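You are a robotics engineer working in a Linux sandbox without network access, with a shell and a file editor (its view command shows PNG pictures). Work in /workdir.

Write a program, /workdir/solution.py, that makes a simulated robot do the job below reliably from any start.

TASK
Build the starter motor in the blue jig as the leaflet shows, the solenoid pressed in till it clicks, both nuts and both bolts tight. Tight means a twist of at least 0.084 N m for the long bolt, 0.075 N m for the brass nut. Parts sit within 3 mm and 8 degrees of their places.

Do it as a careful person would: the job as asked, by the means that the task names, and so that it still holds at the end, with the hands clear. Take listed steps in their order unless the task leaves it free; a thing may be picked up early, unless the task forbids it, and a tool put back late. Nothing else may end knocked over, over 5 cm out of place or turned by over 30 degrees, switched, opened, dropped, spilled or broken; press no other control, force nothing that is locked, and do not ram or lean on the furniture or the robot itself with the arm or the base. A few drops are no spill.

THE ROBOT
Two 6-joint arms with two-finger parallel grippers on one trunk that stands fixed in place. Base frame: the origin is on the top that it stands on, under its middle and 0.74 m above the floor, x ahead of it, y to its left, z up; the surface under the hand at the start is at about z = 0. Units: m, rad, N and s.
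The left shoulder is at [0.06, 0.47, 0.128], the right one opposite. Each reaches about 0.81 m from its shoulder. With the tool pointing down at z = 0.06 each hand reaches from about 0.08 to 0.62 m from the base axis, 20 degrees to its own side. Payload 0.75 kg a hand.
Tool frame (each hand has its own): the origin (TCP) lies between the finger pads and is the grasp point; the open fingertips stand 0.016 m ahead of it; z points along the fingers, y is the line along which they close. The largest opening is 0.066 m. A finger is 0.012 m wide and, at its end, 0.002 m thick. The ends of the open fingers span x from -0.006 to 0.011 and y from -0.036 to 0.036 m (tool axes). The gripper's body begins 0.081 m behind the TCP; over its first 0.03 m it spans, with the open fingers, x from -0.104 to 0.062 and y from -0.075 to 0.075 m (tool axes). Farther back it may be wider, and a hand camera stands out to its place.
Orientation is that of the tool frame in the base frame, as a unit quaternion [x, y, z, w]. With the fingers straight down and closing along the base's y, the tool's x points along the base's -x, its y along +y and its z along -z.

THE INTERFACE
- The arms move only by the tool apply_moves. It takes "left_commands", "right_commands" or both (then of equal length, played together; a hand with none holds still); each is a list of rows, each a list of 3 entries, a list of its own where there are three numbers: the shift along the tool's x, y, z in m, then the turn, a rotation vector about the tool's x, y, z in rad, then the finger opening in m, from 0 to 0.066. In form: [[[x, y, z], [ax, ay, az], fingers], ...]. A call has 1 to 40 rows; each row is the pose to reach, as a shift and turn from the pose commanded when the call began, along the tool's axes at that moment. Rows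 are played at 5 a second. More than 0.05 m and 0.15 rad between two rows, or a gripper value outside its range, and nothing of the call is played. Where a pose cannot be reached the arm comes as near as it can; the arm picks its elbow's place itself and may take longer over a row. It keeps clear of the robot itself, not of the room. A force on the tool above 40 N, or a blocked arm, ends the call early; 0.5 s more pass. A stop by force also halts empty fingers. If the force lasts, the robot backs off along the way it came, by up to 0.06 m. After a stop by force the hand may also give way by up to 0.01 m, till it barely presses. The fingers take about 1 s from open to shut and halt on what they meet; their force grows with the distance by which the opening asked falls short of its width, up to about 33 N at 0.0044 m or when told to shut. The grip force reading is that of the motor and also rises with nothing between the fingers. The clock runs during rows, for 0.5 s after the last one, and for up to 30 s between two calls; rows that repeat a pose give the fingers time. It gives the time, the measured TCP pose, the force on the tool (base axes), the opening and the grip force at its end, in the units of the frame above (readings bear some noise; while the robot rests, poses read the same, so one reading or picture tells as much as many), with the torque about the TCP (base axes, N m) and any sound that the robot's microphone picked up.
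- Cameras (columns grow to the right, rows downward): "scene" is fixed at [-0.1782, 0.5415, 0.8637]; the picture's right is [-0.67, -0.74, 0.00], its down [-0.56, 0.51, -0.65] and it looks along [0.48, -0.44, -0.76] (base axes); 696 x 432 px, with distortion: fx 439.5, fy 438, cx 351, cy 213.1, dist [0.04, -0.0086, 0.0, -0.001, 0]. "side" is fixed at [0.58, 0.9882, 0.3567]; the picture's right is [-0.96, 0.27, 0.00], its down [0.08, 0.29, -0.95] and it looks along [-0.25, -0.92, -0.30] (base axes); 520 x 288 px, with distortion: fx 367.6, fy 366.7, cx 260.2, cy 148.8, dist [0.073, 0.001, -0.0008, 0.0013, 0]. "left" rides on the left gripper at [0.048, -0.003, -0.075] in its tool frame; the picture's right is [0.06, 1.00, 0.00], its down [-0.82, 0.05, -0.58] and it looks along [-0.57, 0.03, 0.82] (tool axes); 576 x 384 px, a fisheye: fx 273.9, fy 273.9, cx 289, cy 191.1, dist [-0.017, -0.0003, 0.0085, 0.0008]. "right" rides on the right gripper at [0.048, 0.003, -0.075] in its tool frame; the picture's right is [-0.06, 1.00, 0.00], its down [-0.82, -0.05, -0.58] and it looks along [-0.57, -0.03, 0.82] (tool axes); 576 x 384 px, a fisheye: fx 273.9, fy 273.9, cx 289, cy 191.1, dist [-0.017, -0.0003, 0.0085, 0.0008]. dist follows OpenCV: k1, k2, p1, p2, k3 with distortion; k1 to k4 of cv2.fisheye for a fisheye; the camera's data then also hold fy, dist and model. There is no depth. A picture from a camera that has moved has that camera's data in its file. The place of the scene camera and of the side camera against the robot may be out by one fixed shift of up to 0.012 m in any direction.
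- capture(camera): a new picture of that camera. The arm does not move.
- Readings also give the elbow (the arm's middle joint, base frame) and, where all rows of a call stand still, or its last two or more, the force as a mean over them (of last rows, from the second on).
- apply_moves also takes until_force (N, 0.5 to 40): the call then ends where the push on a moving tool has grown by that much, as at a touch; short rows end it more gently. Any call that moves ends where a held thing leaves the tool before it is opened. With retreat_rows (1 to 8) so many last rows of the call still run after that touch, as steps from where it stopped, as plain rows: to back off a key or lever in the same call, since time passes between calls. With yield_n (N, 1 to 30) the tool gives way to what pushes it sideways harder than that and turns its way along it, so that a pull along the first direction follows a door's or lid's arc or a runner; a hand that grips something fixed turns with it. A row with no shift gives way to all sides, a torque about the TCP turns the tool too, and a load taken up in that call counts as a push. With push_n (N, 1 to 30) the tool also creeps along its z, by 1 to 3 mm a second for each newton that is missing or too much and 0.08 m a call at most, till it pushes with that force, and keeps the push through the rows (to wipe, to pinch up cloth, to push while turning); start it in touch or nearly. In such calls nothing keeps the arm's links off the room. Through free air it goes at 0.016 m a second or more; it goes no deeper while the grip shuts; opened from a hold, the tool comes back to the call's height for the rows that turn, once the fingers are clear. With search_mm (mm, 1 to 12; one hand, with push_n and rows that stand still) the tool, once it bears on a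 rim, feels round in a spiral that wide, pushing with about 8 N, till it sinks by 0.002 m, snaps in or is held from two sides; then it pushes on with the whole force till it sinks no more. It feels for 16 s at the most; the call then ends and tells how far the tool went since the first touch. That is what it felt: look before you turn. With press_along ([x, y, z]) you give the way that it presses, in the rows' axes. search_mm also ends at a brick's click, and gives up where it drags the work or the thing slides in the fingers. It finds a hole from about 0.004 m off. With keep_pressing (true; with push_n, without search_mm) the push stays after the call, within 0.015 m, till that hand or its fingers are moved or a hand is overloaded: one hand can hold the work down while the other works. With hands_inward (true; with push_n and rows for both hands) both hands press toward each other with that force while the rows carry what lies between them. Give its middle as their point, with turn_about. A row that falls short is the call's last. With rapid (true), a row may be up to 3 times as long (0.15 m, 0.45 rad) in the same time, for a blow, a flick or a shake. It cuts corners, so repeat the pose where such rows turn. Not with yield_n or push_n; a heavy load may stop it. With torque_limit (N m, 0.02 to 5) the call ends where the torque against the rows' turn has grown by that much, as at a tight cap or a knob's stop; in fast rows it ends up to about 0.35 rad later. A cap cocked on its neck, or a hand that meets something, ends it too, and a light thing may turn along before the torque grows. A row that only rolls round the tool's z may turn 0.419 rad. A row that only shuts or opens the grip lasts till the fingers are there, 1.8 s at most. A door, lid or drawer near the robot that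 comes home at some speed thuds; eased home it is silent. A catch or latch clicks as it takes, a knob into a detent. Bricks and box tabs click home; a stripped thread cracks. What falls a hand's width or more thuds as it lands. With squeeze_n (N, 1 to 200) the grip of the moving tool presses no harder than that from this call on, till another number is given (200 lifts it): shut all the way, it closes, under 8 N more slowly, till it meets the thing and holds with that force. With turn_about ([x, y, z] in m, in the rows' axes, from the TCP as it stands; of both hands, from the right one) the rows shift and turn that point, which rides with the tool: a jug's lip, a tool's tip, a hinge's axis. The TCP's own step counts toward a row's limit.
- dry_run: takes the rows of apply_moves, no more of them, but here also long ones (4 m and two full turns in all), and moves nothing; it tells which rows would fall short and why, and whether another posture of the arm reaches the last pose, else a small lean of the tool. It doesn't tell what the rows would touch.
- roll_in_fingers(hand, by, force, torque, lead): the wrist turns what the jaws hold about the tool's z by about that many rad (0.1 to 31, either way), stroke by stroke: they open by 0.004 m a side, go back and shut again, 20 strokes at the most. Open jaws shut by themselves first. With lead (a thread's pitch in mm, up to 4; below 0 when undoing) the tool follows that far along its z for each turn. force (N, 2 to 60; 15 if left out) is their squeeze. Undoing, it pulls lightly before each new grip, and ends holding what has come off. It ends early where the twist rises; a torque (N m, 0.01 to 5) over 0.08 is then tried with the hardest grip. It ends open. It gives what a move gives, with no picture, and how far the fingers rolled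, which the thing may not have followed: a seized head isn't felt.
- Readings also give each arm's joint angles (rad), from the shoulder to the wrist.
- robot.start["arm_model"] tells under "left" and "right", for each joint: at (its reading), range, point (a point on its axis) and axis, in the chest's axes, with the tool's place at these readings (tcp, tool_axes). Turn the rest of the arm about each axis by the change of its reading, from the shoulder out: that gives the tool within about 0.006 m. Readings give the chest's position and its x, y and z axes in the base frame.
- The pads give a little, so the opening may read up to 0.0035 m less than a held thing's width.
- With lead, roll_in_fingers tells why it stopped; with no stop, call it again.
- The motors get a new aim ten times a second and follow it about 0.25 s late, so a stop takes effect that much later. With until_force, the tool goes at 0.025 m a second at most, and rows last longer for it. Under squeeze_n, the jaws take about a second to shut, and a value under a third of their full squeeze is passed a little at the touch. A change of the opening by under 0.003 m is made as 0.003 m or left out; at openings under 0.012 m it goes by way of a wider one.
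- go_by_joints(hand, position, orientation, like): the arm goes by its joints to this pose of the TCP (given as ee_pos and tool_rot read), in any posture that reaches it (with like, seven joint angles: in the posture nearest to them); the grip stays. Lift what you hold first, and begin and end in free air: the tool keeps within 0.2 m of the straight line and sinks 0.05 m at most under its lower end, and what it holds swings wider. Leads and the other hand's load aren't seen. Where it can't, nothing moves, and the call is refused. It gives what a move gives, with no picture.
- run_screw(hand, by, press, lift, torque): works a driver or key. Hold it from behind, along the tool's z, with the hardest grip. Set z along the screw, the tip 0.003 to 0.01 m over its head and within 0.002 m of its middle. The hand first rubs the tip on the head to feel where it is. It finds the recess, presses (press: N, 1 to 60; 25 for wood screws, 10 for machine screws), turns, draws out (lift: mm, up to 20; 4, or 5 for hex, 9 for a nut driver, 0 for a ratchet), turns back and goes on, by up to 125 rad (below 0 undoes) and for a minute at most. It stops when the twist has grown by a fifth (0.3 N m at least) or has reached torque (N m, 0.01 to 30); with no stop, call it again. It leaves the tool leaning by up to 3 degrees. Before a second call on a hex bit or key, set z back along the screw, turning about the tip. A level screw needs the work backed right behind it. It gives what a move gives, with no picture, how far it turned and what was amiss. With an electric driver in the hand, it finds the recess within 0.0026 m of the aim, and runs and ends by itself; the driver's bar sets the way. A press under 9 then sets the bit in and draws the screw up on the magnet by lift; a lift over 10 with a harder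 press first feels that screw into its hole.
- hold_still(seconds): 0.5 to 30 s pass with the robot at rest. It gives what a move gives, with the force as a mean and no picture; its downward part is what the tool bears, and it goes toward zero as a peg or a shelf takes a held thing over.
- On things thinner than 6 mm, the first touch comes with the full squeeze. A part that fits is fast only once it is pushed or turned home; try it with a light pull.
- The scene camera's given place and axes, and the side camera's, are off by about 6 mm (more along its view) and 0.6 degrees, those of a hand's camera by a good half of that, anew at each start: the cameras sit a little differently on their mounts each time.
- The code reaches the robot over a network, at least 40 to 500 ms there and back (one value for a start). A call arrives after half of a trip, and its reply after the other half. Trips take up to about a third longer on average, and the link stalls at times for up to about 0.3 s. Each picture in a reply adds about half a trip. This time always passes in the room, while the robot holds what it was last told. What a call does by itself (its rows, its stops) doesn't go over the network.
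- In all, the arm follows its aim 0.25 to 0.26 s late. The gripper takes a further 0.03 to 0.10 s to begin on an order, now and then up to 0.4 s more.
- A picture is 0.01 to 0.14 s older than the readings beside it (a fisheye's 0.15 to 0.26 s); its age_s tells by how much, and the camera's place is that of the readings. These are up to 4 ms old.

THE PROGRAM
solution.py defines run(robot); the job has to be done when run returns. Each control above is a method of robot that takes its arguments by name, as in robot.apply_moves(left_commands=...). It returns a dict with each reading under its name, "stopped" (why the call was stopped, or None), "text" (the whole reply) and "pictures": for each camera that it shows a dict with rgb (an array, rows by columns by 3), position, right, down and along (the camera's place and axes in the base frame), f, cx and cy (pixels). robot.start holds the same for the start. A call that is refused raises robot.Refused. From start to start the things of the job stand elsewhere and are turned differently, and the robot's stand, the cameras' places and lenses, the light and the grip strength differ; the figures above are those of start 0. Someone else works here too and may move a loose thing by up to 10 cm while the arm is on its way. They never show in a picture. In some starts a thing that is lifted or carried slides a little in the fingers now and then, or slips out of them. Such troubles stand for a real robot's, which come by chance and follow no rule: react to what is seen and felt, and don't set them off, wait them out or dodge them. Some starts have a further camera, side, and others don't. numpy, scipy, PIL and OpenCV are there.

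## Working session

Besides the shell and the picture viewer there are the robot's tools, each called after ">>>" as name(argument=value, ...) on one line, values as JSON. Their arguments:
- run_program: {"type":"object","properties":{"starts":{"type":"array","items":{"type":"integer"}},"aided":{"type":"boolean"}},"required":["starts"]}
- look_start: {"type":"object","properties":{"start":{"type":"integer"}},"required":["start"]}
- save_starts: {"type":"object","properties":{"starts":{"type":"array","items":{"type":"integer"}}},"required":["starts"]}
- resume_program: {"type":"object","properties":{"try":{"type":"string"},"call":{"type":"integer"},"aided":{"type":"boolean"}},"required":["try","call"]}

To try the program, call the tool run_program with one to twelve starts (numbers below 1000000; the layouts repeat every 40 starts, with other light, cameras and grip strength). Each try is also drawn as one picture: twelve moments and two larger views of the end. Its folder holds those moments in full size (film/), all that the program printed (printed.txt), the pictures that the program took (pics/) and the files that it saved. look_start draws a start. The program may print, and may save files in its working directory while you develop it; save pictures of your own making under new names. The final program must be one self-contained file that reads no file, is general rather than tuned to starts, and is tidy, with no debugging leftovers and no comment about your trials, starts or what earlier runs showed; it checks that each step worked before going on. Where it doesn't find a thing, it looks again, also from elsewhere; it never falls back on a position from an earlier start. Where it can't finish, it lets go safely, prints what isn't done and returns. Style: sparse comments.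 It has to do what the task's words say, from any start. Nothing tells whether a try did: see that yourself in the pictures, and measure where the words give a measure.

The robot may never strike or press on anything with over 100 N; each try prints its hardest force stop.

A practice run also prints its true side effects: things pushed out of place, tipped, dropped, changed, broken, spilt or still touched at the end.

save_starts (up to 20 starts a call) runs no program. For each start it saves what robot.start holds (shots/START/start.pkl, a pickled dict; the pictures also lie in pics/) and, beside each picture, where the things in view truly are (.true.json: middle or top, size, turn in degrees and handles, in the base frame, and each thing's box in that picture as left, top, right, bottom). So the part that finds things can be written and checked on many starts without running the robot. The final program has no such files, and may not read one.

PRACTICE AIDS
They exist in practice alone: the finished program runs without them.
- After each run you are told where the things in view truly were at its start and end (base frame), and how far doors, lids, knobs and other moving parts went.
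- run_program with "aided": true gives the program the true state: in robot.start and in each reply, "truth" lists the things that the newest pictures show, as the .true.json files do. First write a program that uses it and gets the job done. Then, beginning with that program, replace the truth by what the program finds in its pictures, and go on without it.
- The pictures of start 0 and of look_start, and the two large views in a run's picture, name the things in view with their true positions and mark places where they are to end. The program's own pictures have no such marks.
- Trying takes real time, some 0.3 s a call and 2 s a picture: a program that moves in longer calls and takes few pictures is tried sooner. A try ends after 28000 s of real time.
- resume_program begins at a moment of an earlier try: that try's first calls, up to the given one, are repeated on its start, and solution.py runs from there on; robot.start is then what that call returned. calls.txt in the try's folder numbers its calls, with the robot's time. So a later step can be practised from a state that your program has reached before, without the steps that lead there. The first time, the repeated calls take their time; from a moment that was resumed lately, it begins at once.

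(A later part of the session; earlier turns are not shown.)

View /workdir/tmp/o.png

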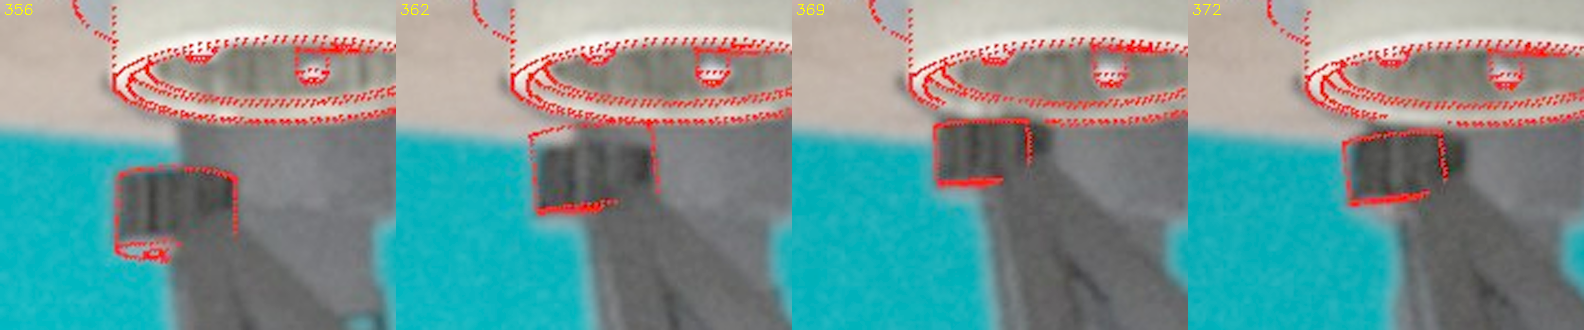

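```bash
cd /workdir; for r in 057_start163 057_start175 057_start176 057_start177 057_start178 057_start179 057_start180 057_start181 062_start182 062_start185 062_start186 062_start189 062_start190 062_start191 062_start192 062_start193 062_start194; do echo "== $r"; grep -B4 "TROUBLE the fingers missed" runs/$r/log.txt | grep "reply\|at grasp\|gap\|missed" | sed 's/reply apply_moves None//; s/out of reach, approached as far as the arm can//' | cut -c1-170 | head -24; done
```

```text
== 057_start163
[574 916s] at grasp [ 0.2 -0.8 -0.2  0.1  0.1  0.4] [-0.7 -1.4  0.1]
[577 919s] gap 0.00 18.00 25.60 [-0.2 -0.5 -0.1  0.1 -0.1  0.4]
[579 922s] TROUBLE the fingers missed the planet
[585 937s] at grasp [ 0.4  0.8 -0.1 -0.1  0.1 -0.2] [-3.5 -3.2  1.1]
[588 940s] gap 0.00 18.00 25.80 [ 0.   1.   0.6 -0.1 -0.1 -0.1]
[590 944s] TROUBLE the fingers missed the planet
[626 1007s] at grasp [ 0.1 -0.7 -0.3 -0.  -0.1  0.1] [-5.1 -6.4 -2.4]
[629 1011s] gap 0.00 18.00 26.00 [ 0.   0.8 -1.6 -0.  -0.1  0. ]
[631 1014s] TROUBLE the fingers missed the planet
[640 1028s] at grasp [ 0.6 -0.6 -0.1  0.2  0.2 -0. ] [-0.1  0.   2.4]
[643 1032s] gap 0.00 18.00 25.50 [-0.   1.3  1.1 -0.1 -0.   0. ]
[645 1035s] TROUBLE the fingers missed the planet
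[674 1082s] at grasp [ 0.1  1.1  0.4 -0.3 -0.   0.1] [-2.   4.3 -3.8]
[677 1085s] gap 0.00 18.00 26.20 [-0.6 -0.4 -1.8  0.1  0.  -0.1]
[679 1088s] TROUBLE the fingers missed the planet
[691 1107s] at grasp [-0.9 -0.  -1.  -0.   0.  -0.2] [2.3 6.9 5. ]
[694 1111s] gap 0.00 18.00 23.40 [ 0.8  0.7  0.3 -0.2 -0.2  0.3]
[696 1114s] TROUBLE the fingers missed the planet
[704 1127s] at grasp [-0.3 -0.4  0.3  0.   0.   0.2] [0.6 1.2 2.5]
[707 1130s] gap 0.00 18.00 25.60 [-0.1 -0.7  1.1  0.1 -0.   0.2]
[709 1133s] TROUBLE the fingers missed the planet
[728 1184s] at grasp [-0.1  0.2  0.5  0.1  0.2 -0.1] [-3.3 -5.3  0.2]
[731 1187s] gap 0.00 18.00 26.00 [-3.6 -1.  -0.2 -0.1 -0.4  0.5]
[733 1191s] TROUBLE the fingers missed the planet
== 057_start175
[322 464s] at grasp [-0.   0.4 -0.7  0.   0.2 -0.2] [-2.8  5.4  0.2]
[325 467s] gap 1.30 18.00 32.90 [ -3.6 -12.1  -3.1   1.   -0.8   0.7]
[327 470s] TROUBLE the fingers missed the planet
[337 485s] at grasp [ 0.7  0.6  0.1 -0.2  0.2 -0.1] [-2.6  4.4 -0.2]
[340 489s] gap 0.00 18.00 24.50 [ 3.3 -2.1 -2.4  0.1  0.8 -0.4]
[342 492s] TROUBLE the fingers missed the planet
[354 530s] at grasp [ 3.   0.8  3.4 -0.3  0.1  0.3] [ 3.8  4.  -1.2]
[356 532s] TROUBLE the fingers missed the planet
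== 057_start176
[784 1111s] at grasp [ 0.2  0.5  2.8 -0.   0.   0.1] [3.3 1.4 0.4]
[787 1115s] gap 11.50 55.60 24.80 [ 2.5  0.3  2.1 -0.1 -0.2  0.4]
[789 1119s] TROUBLE the fingers missed the brushes
== 057_start177
[1228 2004s] at grasp [-0.3 -0.6 -0.2 -0.3  0.1  0. ] [6.5 0.9 0. ]
[1230 2006s] gap 0.00 10.40 22.60 [ 0.5 -0.9 -0.4 -0.4  0.1 -0.1]
[1232 2010s] TROUBLE the fingers missed the bolt
== 057_start178
[371 529s] at grasp [-3.2  2.2  4.6 -0.3  0.1 -0.2] [ 5.8 -1.  -2.8]
[373 531s] TROUBLE the fingers missed the planet
== 057_start179
[284 465s]    left hand : row 2 (row 2: the arm would meet the robot's body; short by 0.004 m and 0.0 rad)
[284 465s] at grasp [  0.8   2.1 -17.1   0.4  -0.4  -1.1] [ 0.8 -0.1  3.9]
[286 468s] TROUBLE the fingers missed the planet
[294 482s]    left hand : row 4 (row 4: the arm would meet the robot's body; short by 0.007 m and 0.0 rad)
[294 482s] at grasp [ 0.3 -0.2 -9.4  0.   0.   0.3] [ 0.  -1.1  3. ]
[296 484s] TROUBLE the fingers missed the planet
== 057_start180
[260 452s] at grasp [ 0.7 -0.6  0.3 -0.  -0.1  0. ] [ 0.   0.7 -3.3]
[263 455s] gap 4.80 32.10 33.40 [-0.1 -0.7 -0.8 -0.1 -0.1 -0. ]
[265 458s] TROUBLE the fingers missed the carrier
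[272 477s] at grasp [ 0.6  0.5 -0.5 -0.  -0.2 -0.1] [ 0.8 -1.   1.7]
[275 480s] gap 0.00 32.10 25.50 [ 0.2  0.1  1.1 -0.1  0.1  0.2]
[277 484s] TROUBLE the fingers missed the carrier
[283 511s] at grasp [ 0.5  0.  -0.7 -0.2  0.2 -0.3] [-0.8 -1.7  1.5]
[286 514s] gap 0.00 32.10 23.00 [ 0.2  0.5  0.5 -0.2  0.4 -0. ]
[288 518s] TROUBLE the fingers missed the carrier
[294 549s] at grasp [-0.1  0.8 -0.2 -0.2 -0.1 -0.3] [ 0.5 -1.2  1.6]
[297 552s] gap 4.80 32.10 33.30 [ 0.4  0.2  0.8 -0.2 -0.   0.2]
[299 555s] TROUBLE the fingers missed the carrier
[448 766s] at grasp [ 0.4  2.5  5.1 -0.7 -0.3  0.1] [ 8.5  9.9 -0.8]
[450 769s] TROUBLE the fingers missed the planet
[460 790s] at grasp [-0.  -0.2 -0.8  0.1 -0.2 -0.1] [-7.5 -7.3  0.2]
[463 793s] gap 0.00 18.00 26.20 [ 0.1  1.5 -2.5 -0.4  0.  -0.1]
[465 796s] TROUBLE the fingers missed the planet
[663 1130s] at grasp [-4.2 -6.  -6.7  1.8 -0.9  1.5] [-5.1 -6.2 24.9]
[665 1133s] TROUBLE the fingers missed the planet
[676 1151s] at grasp [ 4.2  1.   2.9 -0.2  0.6  0.2] [ 2.  -8.2 -0.8]
[678 1154s] TROUBLE the fingers missed the planet
[760 1254s] at grasp [-0.2 -2.9 -7.   1.  -0.4  0.5] [-8.9  1.2 30.8]
[762 1256s] TROUBLE the fingers missed the planet
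[773 1276s] at grasp [ 1.   2.2 -2.5 -0.7  0.4  0.2] [-3.2 -1.6 19.5]
== 057_start181
== 062_start182
== 062_start185
[570 887s]    right hand : row 3 (row 3: the arm would meet the robot's body; short by 0.008 m and 0.017 rad)
[570 887s] at grasp [  1.4   1.1 -16.1   1.   -0.3  -1.9] [ 2.2 -3.7  1.5]
[572 890s] TROUBLE the fingers missed the barrel
== 062_start186
== 062_start189
== 062_start190
[177 332s]    left hand : row 3 (row 3: the arm would meet the robot's body; short by 0.003 m and 0.0 rad)
[177 332s] at grasp [ -0.1   0.5 -10.4  -0.    0.1   0.2] [ 1.5 -0.3  2.2]
[179 335s] TROUBLE the fingers missed the ring
== 062_start191
[194 287s]    left hand : row 3 (row 3: the arm would meet the robot's body; short by 0.006 m and 0.0 rad)
[196 288s]    left hand : row 1 (row 1: the arm would meet the robot's body; short by 0.011 m and 0.017 rad)
[196 288s] at grasp [  1.3   1.3 -35.6  -0.4  -0.2  -0.1] [-0.4  0.3  2.7]
[198 290s] TROUBLE the fingers missed the ring
[203 300s]    left hand : row 3 (row 3: the arm would meet the robot's body; short by 0.006 m and 0.017 rad)
[205 301s]    left hand : row 1 (row 1: the arm would meet the robot's body; short by 0.011 m and 0.017 rad)
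[205 301s] at grasp [ -0.9  -0.6 -36.2  -0.3   0.2   3. ] [0.3 0.  3.3]
[207 304s] TROUBLE the fingers missed the ring
[313 426s] at grasp [-2.9  1.6 -3.8  0.  -0.4 -0.4] [-4.4  5.7  4.1]
[315 428s] TROUBLE the fingers missed the planet
== 062_start192
[313 497s] at grasp [-0.8 -0.4 -0.4  0.1 -0.1 -0. ] [ 1.6  0.1 -3.6]
[316 500s] gap 0.00 32.10 26.10 [ 1.   0.2 -1.2 -0.1  0.   0.2]
[318 503s] TROUBLE the fingers missed the carrier
[464 714s] at grasp [-2.5  1.2 -6.1 -0.2 -0.   0. ] [-4.   4.3 -1.1]
[466 717s] TROUBLE the fingers missed the planet
[812 1169s] at grasp [-0.9  3.6 -6.1 -1.2 -0.1 -0.5] [ 0.7  7.5 14.5]
[814 1171s] TROUBLE the fingers missed the solenoid
[1344 1983s] at grasp [ 0.  -0.1 -0.4  0.1  0.   0. ] [-0.3 -1.1 -1.4]
[1347 1986s] gap 0.00 20.20 26.10 [-0.6 -0.1 -0.6  0.1  0.   0. ]
[1349 1990s] TROUBLE the fingers missed the cover
[1423 2118s] at grasp [-0.5 -0.5 -0.2  0.2  0.   0. ] [-0.2 -0.6 -3.3]
[1426 2121s] gap 0.00 20.20 25.90 [-0.5  0.1 -1.2  0.  -0.2  0.1]
[1428 2124s] TROUBLE the fingers missed the cover
[1528 2276s] at grasp [-0.3 -0.1  0.8 -0.  -0.2 -0. ] [-1.1  1.   3.8]
[1531 2279s] gap 0.00 20.20 26.20 [-1.   0.6  1.7 -0.1 -0.1  0.3]
[1533 2282s] TROUBLE the fingers missed the cover
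== 062_start193
[336 473s]    left hand : row 5 (row 5: the arm would meet the robot's body; short by 0.005 m and 0.0 rad)
[336 473s] at grasp [-0.4 -0.4 -5.8  0.1  0.  -0.2] [-0.8 -1.1  2.2]
[338 476s] TROUBLE the fingers missed the planet
[435 639s] at grasp [ 0.7 -2.5 -0.9  0.  -0.1 -0.1] [ 2.1  1.3 -1.6]
[438 643s] gap 0.00 18.00 21.10 [-6.5  5.4 -3.8 -0.1 -0.9 -1. ]
[440 646s] TROUBLE the fingers missed the planet
[1671 2248s] at grasp [  0.9  12.7 -16.7  -2.7   0.4   0.3] [-0.4 -0.8  2. ]
[1673 2251s] TROUBLE the fingers missed the brushes
[1683 2269s] at grasp [-10.2  -0.4 -17.8  -0.5  -3.1   0.2] [0.2 0.4 0. ]
[1685 2271s] TROUBLE the fingers missed the brushes
[1693 2294s] at grasp [ -7.6  -2.2 -17.1  -0.3  -3.    0.5] [ 0.7 -1.6  1.7]
[1695 2296s] TROUBLE the fingers missed the brushes
[1777 2423s] at grasp [-7.8 -3.9 -0.2  0.  -0.2 -0.7] [-9.3 11.8 14.1]
[1779 2426s] TROUBLE the fingers missed the nut
[2180 3034s] at grasp [2.8 0.9 3.  0.  0.1 0.1] [10.3 -9.3  1.4]
[2182 3036s] TROUBLE the fingers missed the bolt
== 062_start194
```

```bash
cd /workdir; cat runs/05[3-9]*/log.txt runs/06*/log.txt | grep -a "out of reach" | sed 's/.*row [0-9]*: //; s/; short.*//' | sort | uniq -c; grep -a -c "robot's body" runs/05[3-9]*/log.txt runs/06*/log.txt | grep -v ":0"
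```

```text
      1 joint 5 at its end (1 is at the shoulder)
      1 the arm can't take that pose from this posture
     15 the arm would meet the robot's body
runs/053_start103/log.txt:2
runs/056_start148/log.txt:2
runs/057_start179/log.txt:2
runs/057_start181/log.txt:1
runs/062_start185/log.txt:1
runs/062_start190/log.txt:1
runs/062_start191/log.txt:4
runs/062_start193/log.txt:2
```

```bash
cd /workdir; wc -l src/*; ls runs | tail -12; cat src/i_skills.py
```

```text
   110 src/a_geom.py
   208 src/b_solid.py
   167 src/c_models.py
   254 src/d_vision.py
   282 src/e_arm.py
   267 src/f_room.py
   173 src/g_look.py
   274 src/h_plan.py
   375 src/i_skills.py
   163 src/j_screws.py
   313 src/k_find.py
   126 src/k_survey.py
   179 src/l_job.py
  2891 total
059_start173
060_start173
061_start173
062_start182
062_start185
062_start186
062_start189
062_start190
062_start191
062_start192
062_start193
062_start194


# ---------------------------------------------------------------- handling parts

class Fitter:
    def __init__(self, room):
        self.room = room

    def study(self, views, subjects=None, socket=None):
        """Fits the hands, the motor's play on the jig, the subjects' guesses and the part that is to be entered."""
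        room, subjects, jig = self.room, subjects or {}, self.room.named('jig')[0]
        built = [t for t in room.things if t.seated and t not in subjects]
        motor = Guess(np.eye(4), (0.0005, 0.0005, 0.0001), (0.001, 0.001, 0.005), jig.middle)
        own = {t: Guess(t.T, (0.0004, 0.0004, 0.0002), (0.004, 0.004, 0.05)) for t in built if t is socket and t.name != 'nose'}
        chains = {t: [motor, own.get(t, t.T)] for t in built if not t.covered} | subjects
        sights = sights_of(room, views, [jig, *chains], chains)
        for view in views:
            hunt([s for s in sights if s.view is view and s.thing not in subjects], view.tool)
        guesses = [*own.values(), *(chain[-1] for chain in subjects.values())]
        for guess in [*own.values(), *(link for chain in subjects.values() for link in chain * len(chain))]:
            hunt(sights, guess)
        fit(sights, [motor, *guesses, *(view.tool for view in views)], (2.5, 2, 1.5, 1, 0.7))
        for t in built:
            t.T = motor.T @ (own[t].T if t in own else t.T)
        log('  study', *[f'{v.arm.name[0]}{tw(v.tool.prior @ inv(v.tool.prior) @ twist(v.tool.moved()))[:3]} {agreement([s for s in sights if s.thing not in subjects], None, v):.2f}' for v in views], 'motor', (apply(motor.T, jig.middle) - jig.middle)[:2] / MM, *[tw(twist(g.moved()))[[0, 1, 5]] for g in own.values()])
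        for view in views:
            if view.q is view.arm.q:
                view.arm.correct(view.tool.T)
        return sights

    def watch(self, arm, target, postures, way, anew=False):
        """Brings the other hand's camera to where it sees the target, looking along this way or against it."""
        room, watcher = self.room, self.room.other(arm)
        q, frames = viewpoints(watcher, target, [0.15, 0.18, 0.21, 0.26], [15, 30, 45, 60], 0.15)
        balls = np.concatenate([room.balls(arm, posture) for posture in postures])
        score = (3 if anew else 1.5) * np.abs(frames[:, :3, 2] @ unit(way * [1, 1, 0])) - np.abs(frames[:, 2, 2] + 0.5)
        score += np.minimum(slack(q) / 0.2, 1) - 8 * np.linalg.norm(frames[:, :3, 3] - target, axis=1)
        score += 0.4 * (not anew) * (np.abs(q - watcher.q).max(1) < 0.25) - 0.1 * np.abs(q - watcher.q).max(1)
        for aside in (-0.004, 0, 0.004):
            eyes, hidden = frames[:, :3, 3], np.zeros(len(q), bool)
            spots = target + aside * unit(np.cross(frames[:, :3, 2], EZ)) + 0.008 * unit(eyes - target)
            for thing in room.things:
                if thing.seated and not thing.covered:
                    hidden |= thing.shape.hides(apply(inv(thing.T), spots), apply(inv(thing.T), eyes))
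            score -= (1 if aside else 3) * hidden
        if watcher.opening < OPEN:
            watcher.set_fingers(OPEN)
        if not room.visit(watcher, q[np.argsort(-score)], balls):
            room.make_way(arm, postures)

    def locate(self, arm, thing, doubt):
        """Fits a loose thing in the hand's camera; tells how far it is from where it was thought to be."""
        view, twirl = View(arm), 0.3 if thing.name in THREADS else 0.04 + 15 * doubt
        guess = Guess(thing.T, (doubt, doubt, 0.001), (0.02, 0.02, twirl), thing.shape.middle)
        sights = sights_of(self.room, [view], [thing], {thing: [guess]})
        hunt(sights, guess)
        fit(sights, [guess, view.tool], (3, 2, 1.5, 1, 0.7))
        log('locate', thing.name, (apply(guess.T, thing.shape.middle) - thing.middle) / MM, tw(guess.T @ inv(thing.T))[3:], 'tool', tw(inv(arm.tool) @ view.tool.T), agreement(sights))
        if agreement(sights) < 0.33:
            thing.lost = True
            raise Trouble(f"the {thing.name} isn't where it was")
        spun = guess.moved()[5] * (thing.name in THREADS)
        thing.T = guess.T @ rz(wrap(spun, np.pi / 3) - spun)
        arm.correct(view.tool.T)
        return untwist(inv(guess.prior) @ thing.T)

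    def take(self, arm, thing, grasp, width, height, spare):
        room, grasp = self.room, inv(thing.T) @ shift(z=height) @ thing.T @ grasp
        arm.forget()
        before = arm.solve(thing.T @ grasp @ shift(z=-BACK))
        room.make_way(arm, [before, arm.solve(thing.T @ grasp)])
        arm.set_fingers(width + spare)
        room.travel(arm, before)
        turned = norm(self.locate(arm, thing, 0.005)[3:]) > 0.2
        if turned and not has_room(room, arm, thing.T @ grasp, width, [(0, spare, 0)]):
            raise Trouble(f'the {thing.name} is turned otherwise than it seemed')
        arm.go(thing.T @ grasp @ shift(z=-0.028), 0.08, 0.0015)
        self.locate(arm, thing, 0.0015)
        rise = shift(z=room.lift(thing))
        if slack(arm.solve(np.array([np.eye(4), rise]) @ thing.T @ grasp)).min() < -0.04:
            raise Trouble(f"the {thing.name} can't be reached that way")
        for height in (0, 0.0015, 0.003):
            arm.go(shift(z=height) @ thing.T @ grasp, 0.04, 0.001)
            log('at grasp', tw(inv(thing.T @ grasp) @ arm.tool), arm.force)
            if norm((arm.tool - thing.T @ grasp)[:3, 3]) > 0.004 + height:
                break
            for opening in (width + 0.003, width - 0.001):
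                if 0.012 < opening < arm.opening - 0.003:
                    arm.set_fingers(opening)
            arm.set_fingers(0)
            log('gap', arm.gap / MM, width / MM, arm.squeeze, tw(inv(thing.T @ grasp) @ arm.tool))
            if arm.gap < width + 0.004:
                break
            arm.set_fingers(width + spare)
        if arm.opening or abs(arm.gap - width) > 0.004 or arm.gap < 0.0008:
            arm.set_fingers(width + spare)
            self.back_off(arm)
            raise Trouble(f'the fingers missed the {thing.name}')
        if thing.name in THREADS and arm.gap < THREADS[thing.name].flats + 0.0006:
            grasp = rz(-wrap(heading(grasp[:3, 1]) - np.pi / 2, np.pi / 3)) @ grasp
        arm.hold(thing, inv(grasp), width, PARTS[thing.name].weight)
        arm.go(rise @ arm.tool, 0.06)
        self.look_held(arm)

    def fit_grip(self, arm, view, grip, place, angle):
        """Fits the held part in one view, within these spreads; gives its agreement there and the grip."""
        guess = Guess(grip, place, angle, apply(inv(grip), (PAD, 0, 0.01)))
        sights = sights_of(self.room, [view], [arm.held], {arm.held: [view.tool if view.arm is arm else arm.tool, guess]})
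        for _ in range(1 + (np.max(place) > 0.003)):
            hunt(sights, guess)
        fit(sights, [guess], (2.5, 2, 1.5, 1, 0.7))
        return agreement(sights), guess.T

    def follow_slide(self, own, *others):
        """Takes up a new grip where the views plainly show that the part has slid; gives the best fit near the grip."""
        arm, swing = own.arm, 0.015 + 0.012 * own.arm.load
        near, grip = self.fit_grip(arm, own, arm.grip, (0.0015, 0.0006, 0.0015), (0.01, swing, 0.03))
        far, slid = self.fit_grip(arm, own, arm.grip, (0.006, 0.0006, 0.006), (0.01, min(4 * swing, 0.25), 0.12))
        gain = far - near
        for view in others * (gain > 0.06):
            gain += self.fit_grip(arm, view, slid, 0.002, 0.015)[0] - self.fit_grip(arm, view, grip, 0.002, 0.015)[0]
        log('held', arm.held.name, tw(inv(arm.grip) @ grip), near, far, gain, tw(inv(arm.grip) @ slid) if far > near + 0.03 else '')
        if gain > (0.2 if arm.held.shape.rough else 0.12):
            arm.grip = grip = slid
        return grip

    def look_held(self, arm):
        arm.grip = self.follow_slide(View(arm))

    def look_across(self, arm):
        """A view of the held part's foot from the other hand, at right angles to its last one."""
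        watcher = self.room.other(arm)
        self.watch(arm, arm.foot, [arm.q], np.cross((watcher.tool @ watcher.mount)[:3, 2], EZ), True)
        return View(watcher)

    def look_over(self, arm, seat, around=False):
        """Fits the held part against the work, from two sides or, if asked or if those don't do, from three."""
        views, thing = [View(arm), View(self.room.other(arm))], arm.held
        self.follow_slide(*views)
        while True:
            if around:
                views.append(self.look_across(arm))
            grip = Guess(arm.grip, 0.001, 0.03, apply(inv(arm.grip), (PAD, 0, 0.01)))
            sights = self.study(views, {thing: [views[0].tool, grip]}, seat.socket)
            log('over', thing.name, tw(inv(arm.grip) @ grip.T), *[agreement(sights, thing, v) for v in views], dev_true(self.room, thing, arm.tool @ grip.T))
            arm.grip = grip.T
            if around or np.linalg.eigvalsh(views[0].tool.spread[:3, :3])[-1] < 0.0015 ** 2:
                return
            around = True

    def look_through(self, arm, seat, around):
        """Fits a bolt that hangs through the cover: the head by its edges, the foot by the thread's shine."""
        views, bolt, middle = [View(arm), View(self.room.other(arm))], arm.held, shape_of('head').middle
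        if around:
            views.append(self.look_across(arm))
        grip = Guess(np.eye(4), (0.0003, 0.0003, 0.001), 0.008, middle)
        grip.T = grip.prior = shift(y=-apply(arm.grip, middle)[1]) @ arm.grip
        bolt.shape = shape_of('head')
        sights = self.study(views, {bolt: [views[0].tool, grip]}, seat.socket)
        slid = Guess(grip.T, (0.004, 0.0003, 0.004), 0.003, middle)
        afresh = sights_of(self.room, views, [bolt], {bolt: [views[0].tool, slid]})
        hunt(afresh, slid)
        fit(afresh, [slid], (2, 1.5, 1, 0.7))
        log('  head', agreement(sights, bolt), agreement(afresh), tw(inv(grip.T) @ slid.T)[:3])
        bolt.shape, arm.grip = shape_of('bolt'), slid.T if agreement(afresh) > agreement(sights, bolt) + 0.08 else grip.T
        for _ in range(2):
            ear = apply(inv(arm.part), seat.ear)[:2]
            log('  ear', ear / MM)
            arm.grip = arm.grip @ shift(*ear * (1 - 0.0017 / max(norm(ear), 0.0017)))
            rows = np.array([thread_offset(view, arm.part, seat.on.T[:3, 3]) for view in views[1:]])
            x, y = np.linalg.solve(rows[:, :2].T @ rows[:, :2] + 0.03 * np.eye(2), rows[:, 2] @ rows[:, :2])
            arm.grip = arm.grip @ pose(middle) @ turn(np.array([y, -x, 0]) / 0.12) @ pose(-middle)
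        log('over', bolt.name, tw(inv(grip.prior) @ arm.grip), *[agreement(sights, bolt, v) for v in views], dev_true(self.room, bolt, arm.part), 'head', apply(arm.grip, middle) / MM)

    def lower(self, arm, path, height):
        """Lowers the held part along a path in light steps, pressing at its end; tells how far above the height it stays."""
        floor, stride = path(height)[2, 3], 0.009
        while True:
            left = arm.foot[2] - floor
            goal = max(0, left - left / np.ceil(max(left, 0.001) / stride))
            arm.go(path(height + goal) @ inv(arm.grip), 0.04, free=False)
            log('  lower', goal / MM, (arm.part - path(height + goal))[:3, 3] / MM, arm.force, arm.gap / MM)
            caught, stride = arm.foot[2] - floor > goal + 0.0035, 0.012
            if caught or goal < 1e-4:
                break
        if height == 0 and goal < 1e-4:
            arm.go(path(-0.005) @ inv(arm.grip), 0.04, free=False)
            log('  pressed', (arm.part - path(0))[:3, 3] / MM, arm.force, arm.gap / MM)
        return arm.foot[2] - floor

    def line_up(self, arm, seat, height, around=False):
        through = seat.name == 'bolt' and height < 0.08
        for _ in range(3):
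            (self.look_through if through else self.look_over)(arm, seat, around or seat.name == 'bolt')
            miss, around = untwist(inv(seat.at(height)) @ arm.part), False
            log('  gate', miss[:3] / MM, miss[3:] / DEG)
            arm.hover(seat.at(height))
            if max(norm(miss[:2]) / 0.0025, norm(miss[3:5]) / 0.03) < (0.6 if through and height < 0.02 else 1):
                break

    def feed(self, arm, seat, height, slop):
        """Lowers the part to this height; where it catches, lifts it a little and tries the likeliest other spot."""
        def path(z):
            return pose(aside[:3]) @ seat.at(z) @ turn(aside[3:])

        rng, aside, probing = self.room.rng, np.zeros(6), seat.name == 'bolt' and not height
        spots = rng.normal(0, 0.0008, (300, 2))
        near = np.exp(-np.linalg.norm(spots[:, None] - spots, axis=-1) ** 2 / 0.0006 ** 2)
        chance, caught = np.ones(len(spots)), np.inf
        for attempt in range(12):
            above = self.lower(arm, path, height - 0.0007 * probing)
            if probing:
                self.look_through(arm, seat, False)
                above = arm.foot[2] - seat.at(0)[2, 3]
                log('  gauge', above / MM)
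            if above < slop:
                return
            seat.catches += 1
            if probing and attempt == 5:
                return
            if above < caught - 0.003:
                chance[:], caught = 1, above
            log('  caught', above / MM, aside[:2] / MM)
            chance *= 1 - 0.7 * np.exp(-np.linalg.norm(spots - aside[:2], axis=1) ** 2 / 0.0007 ** 2)
            clear = height + above + 0.004
            arm.go(path(clear + 0.001) @ inv(arm.grip), 0.03, free=False)
            if attempt % 3 == 0 or seat.name == 'bolt':
                self.line_up(arm, seat, clear, around=attempt > 0)
            if attempt:
                aside = np.r_[spots[(near @ chance).argmax()], 0, rng.normal(0, 0.005, 3) * (not probing)]
                arm.hover(path(clear))
        raise Trouble(f"the {arm.held.name} doesn't go in")

    def insert(self, arm, seat, height, spare):
        postures = [arm.solve(seat.at(z) @ inv(arm.grip)) for z in (height, seat.gates[0])]
        across, watched, planned = arm.frames(postures[0])[-1][:3, 1], seat.gates[0], arm.grip
        watcher, spot = self.room.other(arm), seat.at(watched - 0.004)[:3, 3]
        self.watch(arm, spot, [arm.q, *postures], across)
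        post = watcher.q
        self.room.travel(arm, arm.solve(seat.at(watched + HOVER) @ inv(arm.grip)))
        if np.abs(watcher.q - post).max() > 0.1:
            self.watch(arm, spot, [arm.q, *postures], across)
        self.line_up(arm, seat, watched + HOVER / 2)
        for gate, below in zip(seat.gates, [*seat.gates[1:], height]):
            arm.hover(seat.at(gate), 0.002)
            if gate < watched - 0.05:
                self.watch(arm, seat.at(gate - 0.004)[:3, 3], postures, across)
            self.line_up(arm, seat, gate)
            slid = norm(untwist(arm.grip @ inv(planned)) * [1, 1, 1, 0.04, 0.04, 0.04]) > 0.005
            if slid and not has_room(self.room, arm, seat.at(0) @ inv(arm.grip), arm.width, [(height, spare, 0)]):
                raise Trouble(f'the {seat.name} has slid too far in the fingers')
            self.feed(arm, seat, below, 0.0035 if below > height else seat.slop)
        log('down', tw(inv(seat.at(0)) @ arm.part))
        self.let_go(arm, spare)

    def withdraw(self, arm):
        """Lifts the held part out of whatever it is in."""
        arm.held.T = arm.part
        if (rise := self.room.lift(arm.held)) > LIFT or self.room.clearance(arm, arm.q, arm.gap)[0] < 0.015:
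            with contextlib.suppress(Trouble):
                arm.go(shift(z=rise) @ arm.tool, 0.05)

    def set_down(self, arm, plan):
        room, thing = self.room, arm.held
        for _ in range(3):
            goal, (height, spare) = plan.goal_on_bench(arm)
            above = arm.solve(shift(z=LIFT) @ goal @ inv(arm.grip))
            room.make_way(arm, [above, arm.solve(goal @ inv(arm.grip))])
            room.travel(arm, above)
            self.look_held(arm)
            if np.isfinite(reachable(arm, goal @ inv(arm.grip), 0.01)):
                break
        arm.go(shift(z=0.012) @ goal @ inv(arm.grip), 0.05, 0.002)
        self.lower(arm, lambda z: shift(z=z) @ goal, height)
        self.let_go(arm, spare)
        thing.T = shift(*(thing.T - goal)[:2, 3]) @ goal
        self.locate(arm, thing, 0.003)
        thing.examined = True

    def let_go(self, arm, spare):
        arm.load = 0.0
        arm.go(arm.tool, 0.03, free=False)
        arm.release()
        arm.set_fingers(arm.width + spare)
        self.back_off(arm)

    def back_off(self, arm):
        """Takes the open fingers away, straight back if the arm reaches there."""
        for up, back in ((0, BACK), (0.025, 0.035), (0.05, 0.01), (0, 0.025), (0.025, 0)):
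            with contextlib.suppress(Trouble):
                return arm.go(shift(z=up) @ arm.tool @ shift(z=-back), 0.08)

    def inspect(self, thing, seat):
        """Tells whether a part sits in its seat; where it seems not to, both cameras look again from elsewhere."""
        return self.judge(thing, seat) or self.look_into(thing, seat)

    def judge(self, thing, seat):
        """Fits the part in its seat, and proud of it or askew; tells whether it sits in its seat."""
        views, fits = [View(arm) for arm in self.room.arms], []
        guess = Guess(seat.at(0), (0.001, 0.001, 0.0012), (0.015, 0.015, 0.04), thing.shape.middle)
        sights = self.study(views, {thing: [guess]})
        seen, thing.T = agreement(sights, thing), guess.T
        for height, lean in [(0.003, 0.05)] + [(0.006, 0.15), (0.015, 0.15), (0.03, 0.15)] * (seen < 0.45):
            higher = Thing(thing.name, seat.at(height))
            thing.lost, sights = True, settle(self.room, views, higher, 0.003, 0.2, lean)
            fits.append((credit(sights), higher.T))
        better, T = max(fits, key=lambda entry: entry[0])
        if better > max(seen + 0.12, 0.4):
            seen, thing.T = better, T
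        miss = untwist(inv(seat.at(0)) @ thing.T)
        log('inspect', thing.name, tw(twist(miss)), seen, better)
        askew = norm(miss[3:5]) > 0.09 or PARTS[thing.name].keyed and abs(miss[5]) > 0.1
        aside = min(norm(apply(twist(miss), z * EZ)[:2]) for z in (0, thing.shape.high[2]))
        thing.lost, thing.examined = seen < 0.27, True
        level = -0.004 < miss[2] < (0.002 if thing.name == 'bolt' else 0.003)
        thing.seated = level and aside < 0.003 - min(miss[2], 0) and not askew and not thing.lost
        if thing.seated:
            thing.T = seat.at(0) @ twist(np.r_[np.clip(miss[:3] / 2, -0.001, 0.001), 0, 0, miss[5]])
        return thing.seated

    def look_into(self, thing, seat):
        """Looks from two sides whether a part is in its seat."""
        target = seat.at(0.01)[:3, 3] + thing.shape.middle[2] * EZ
        for arm in self.room.arms:
            view_of(self.room, arm, target, (0.2, 0.25), (45, 60), unit((0, -arm.side, -1.2)))
        last = thing.T
        if not self.judge(thing, seat) and thing.lost:
            thing.T = last
        return thing.seated

    @contextlib.contextmanager
    def touching(self, arm, spot, turns, costs):
        """Rests the shut fingertips on the spot, in the best of these orientations, and takes them away afterwards."""
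        ends = apply(turns, [(PAD - PAD_HALF, 0, TIP), (PAD + PAD_HALF, 0, TIP)])
        share = 0.5 + 0.5 * np.tanh((ends[:, 0, 2:] - ends[:, 1, 2:]) / 0.001)
        tools = turns.copy()
        tools[:, :3, 3] = spot - ends[:, 0] - share * (ends[:, 1] - ends[:, 0])
        arm.forget()
        score = rate(self.room, arm, tools, np.zeros(len(tools)), 0.02, [(0.004, 0, 0)])[0] - costs
        if not np.isfinite(score.max()):
            raise Trouble(f"the {arm.name} hand can't get to where it has to press")
        tool = tools[score.argmax()]
        self.room.make_way(arm, arm.solve(np.array([tool, tool @ shift(z=-BACK)])))
        arm.set_fingers(0.03)
        self.room.travel(arm, arm.solve(tool @ shift(z=-BACK)))
        self.study([View(arm)])
        arm.go(tool @ shift(z=-0.04), 0.06, 0.0015)
        self.study([View(arm)])
        arm.set_fingers(0)
        try:
            arm.go(shift(z=0.003) @ tool, 0.04, 0.0012)
            log('poise', score.max(), tw(inv(tool) @ arm.tool))
            if norm((arm.tool - tool)[:2, 3]) > 0.003:
                raise Trouble(f'the {arm.name} fingers met something on their way')
            arm.go(shift(z=-0.003) @ tool, 0.03, free=False)
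            yield arm.q
        finally:
            arm.press(arm.q, 0)
            arm.go(shift(z=0.015) @ tool @ shift(z=-0.04), 0.06, 0.006)

    def click_in(self, solenoid, nose):
        """One hand holds the nose down by its flange, so that it can't tip while the other presses."""
        (left, right), level = self.room.arms, pose(axes=nose.T[:3, :3])
        slants = [(a, t, r) for a in range(-30, 31, 15) for t in (35, 45, 55) for r in (90, 270)]
        turns = np.array([level @ rz(a * DEG) @ ry(-t * DEG) @ rz(r * DEG) @ DOWN for a, t, r in slants])
        with self.touching(left, apply(nose.T, (-0.0425, 0, 0.0192)), turns, 0) as holding:
            left.press(holding, 12)
            log('  hold', left.force, tw(inv(left.frames(holding)[-1]) @ left.tool))
            slants = [(a, t, r) for t in (0, 10, 20, 30) for a in range(0, 360 if t else 1, 30) for r in range(0, 360, 90)]
            turns = np.array([level @ turn(t * DEG * np.r_[polar(1, a), 0]) @ rz(r * DEG) @ DOWN for a, t, r in slants])
            with self.touching(right, apply(solenoid.T, (-0.003, 0, 0.0758)), turns, np.array(slants)[:, 1] / 50) as pushing:
                for force in (14, 20, 24, 28, 32, 36):
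                    if not self.room.latched:
                        right.press(pushing, force)
                        log('  push', force, right.force, (right.tool - right.frames(pushing)[-1]) @ (0, 0, TIP, 1) / MM)
```

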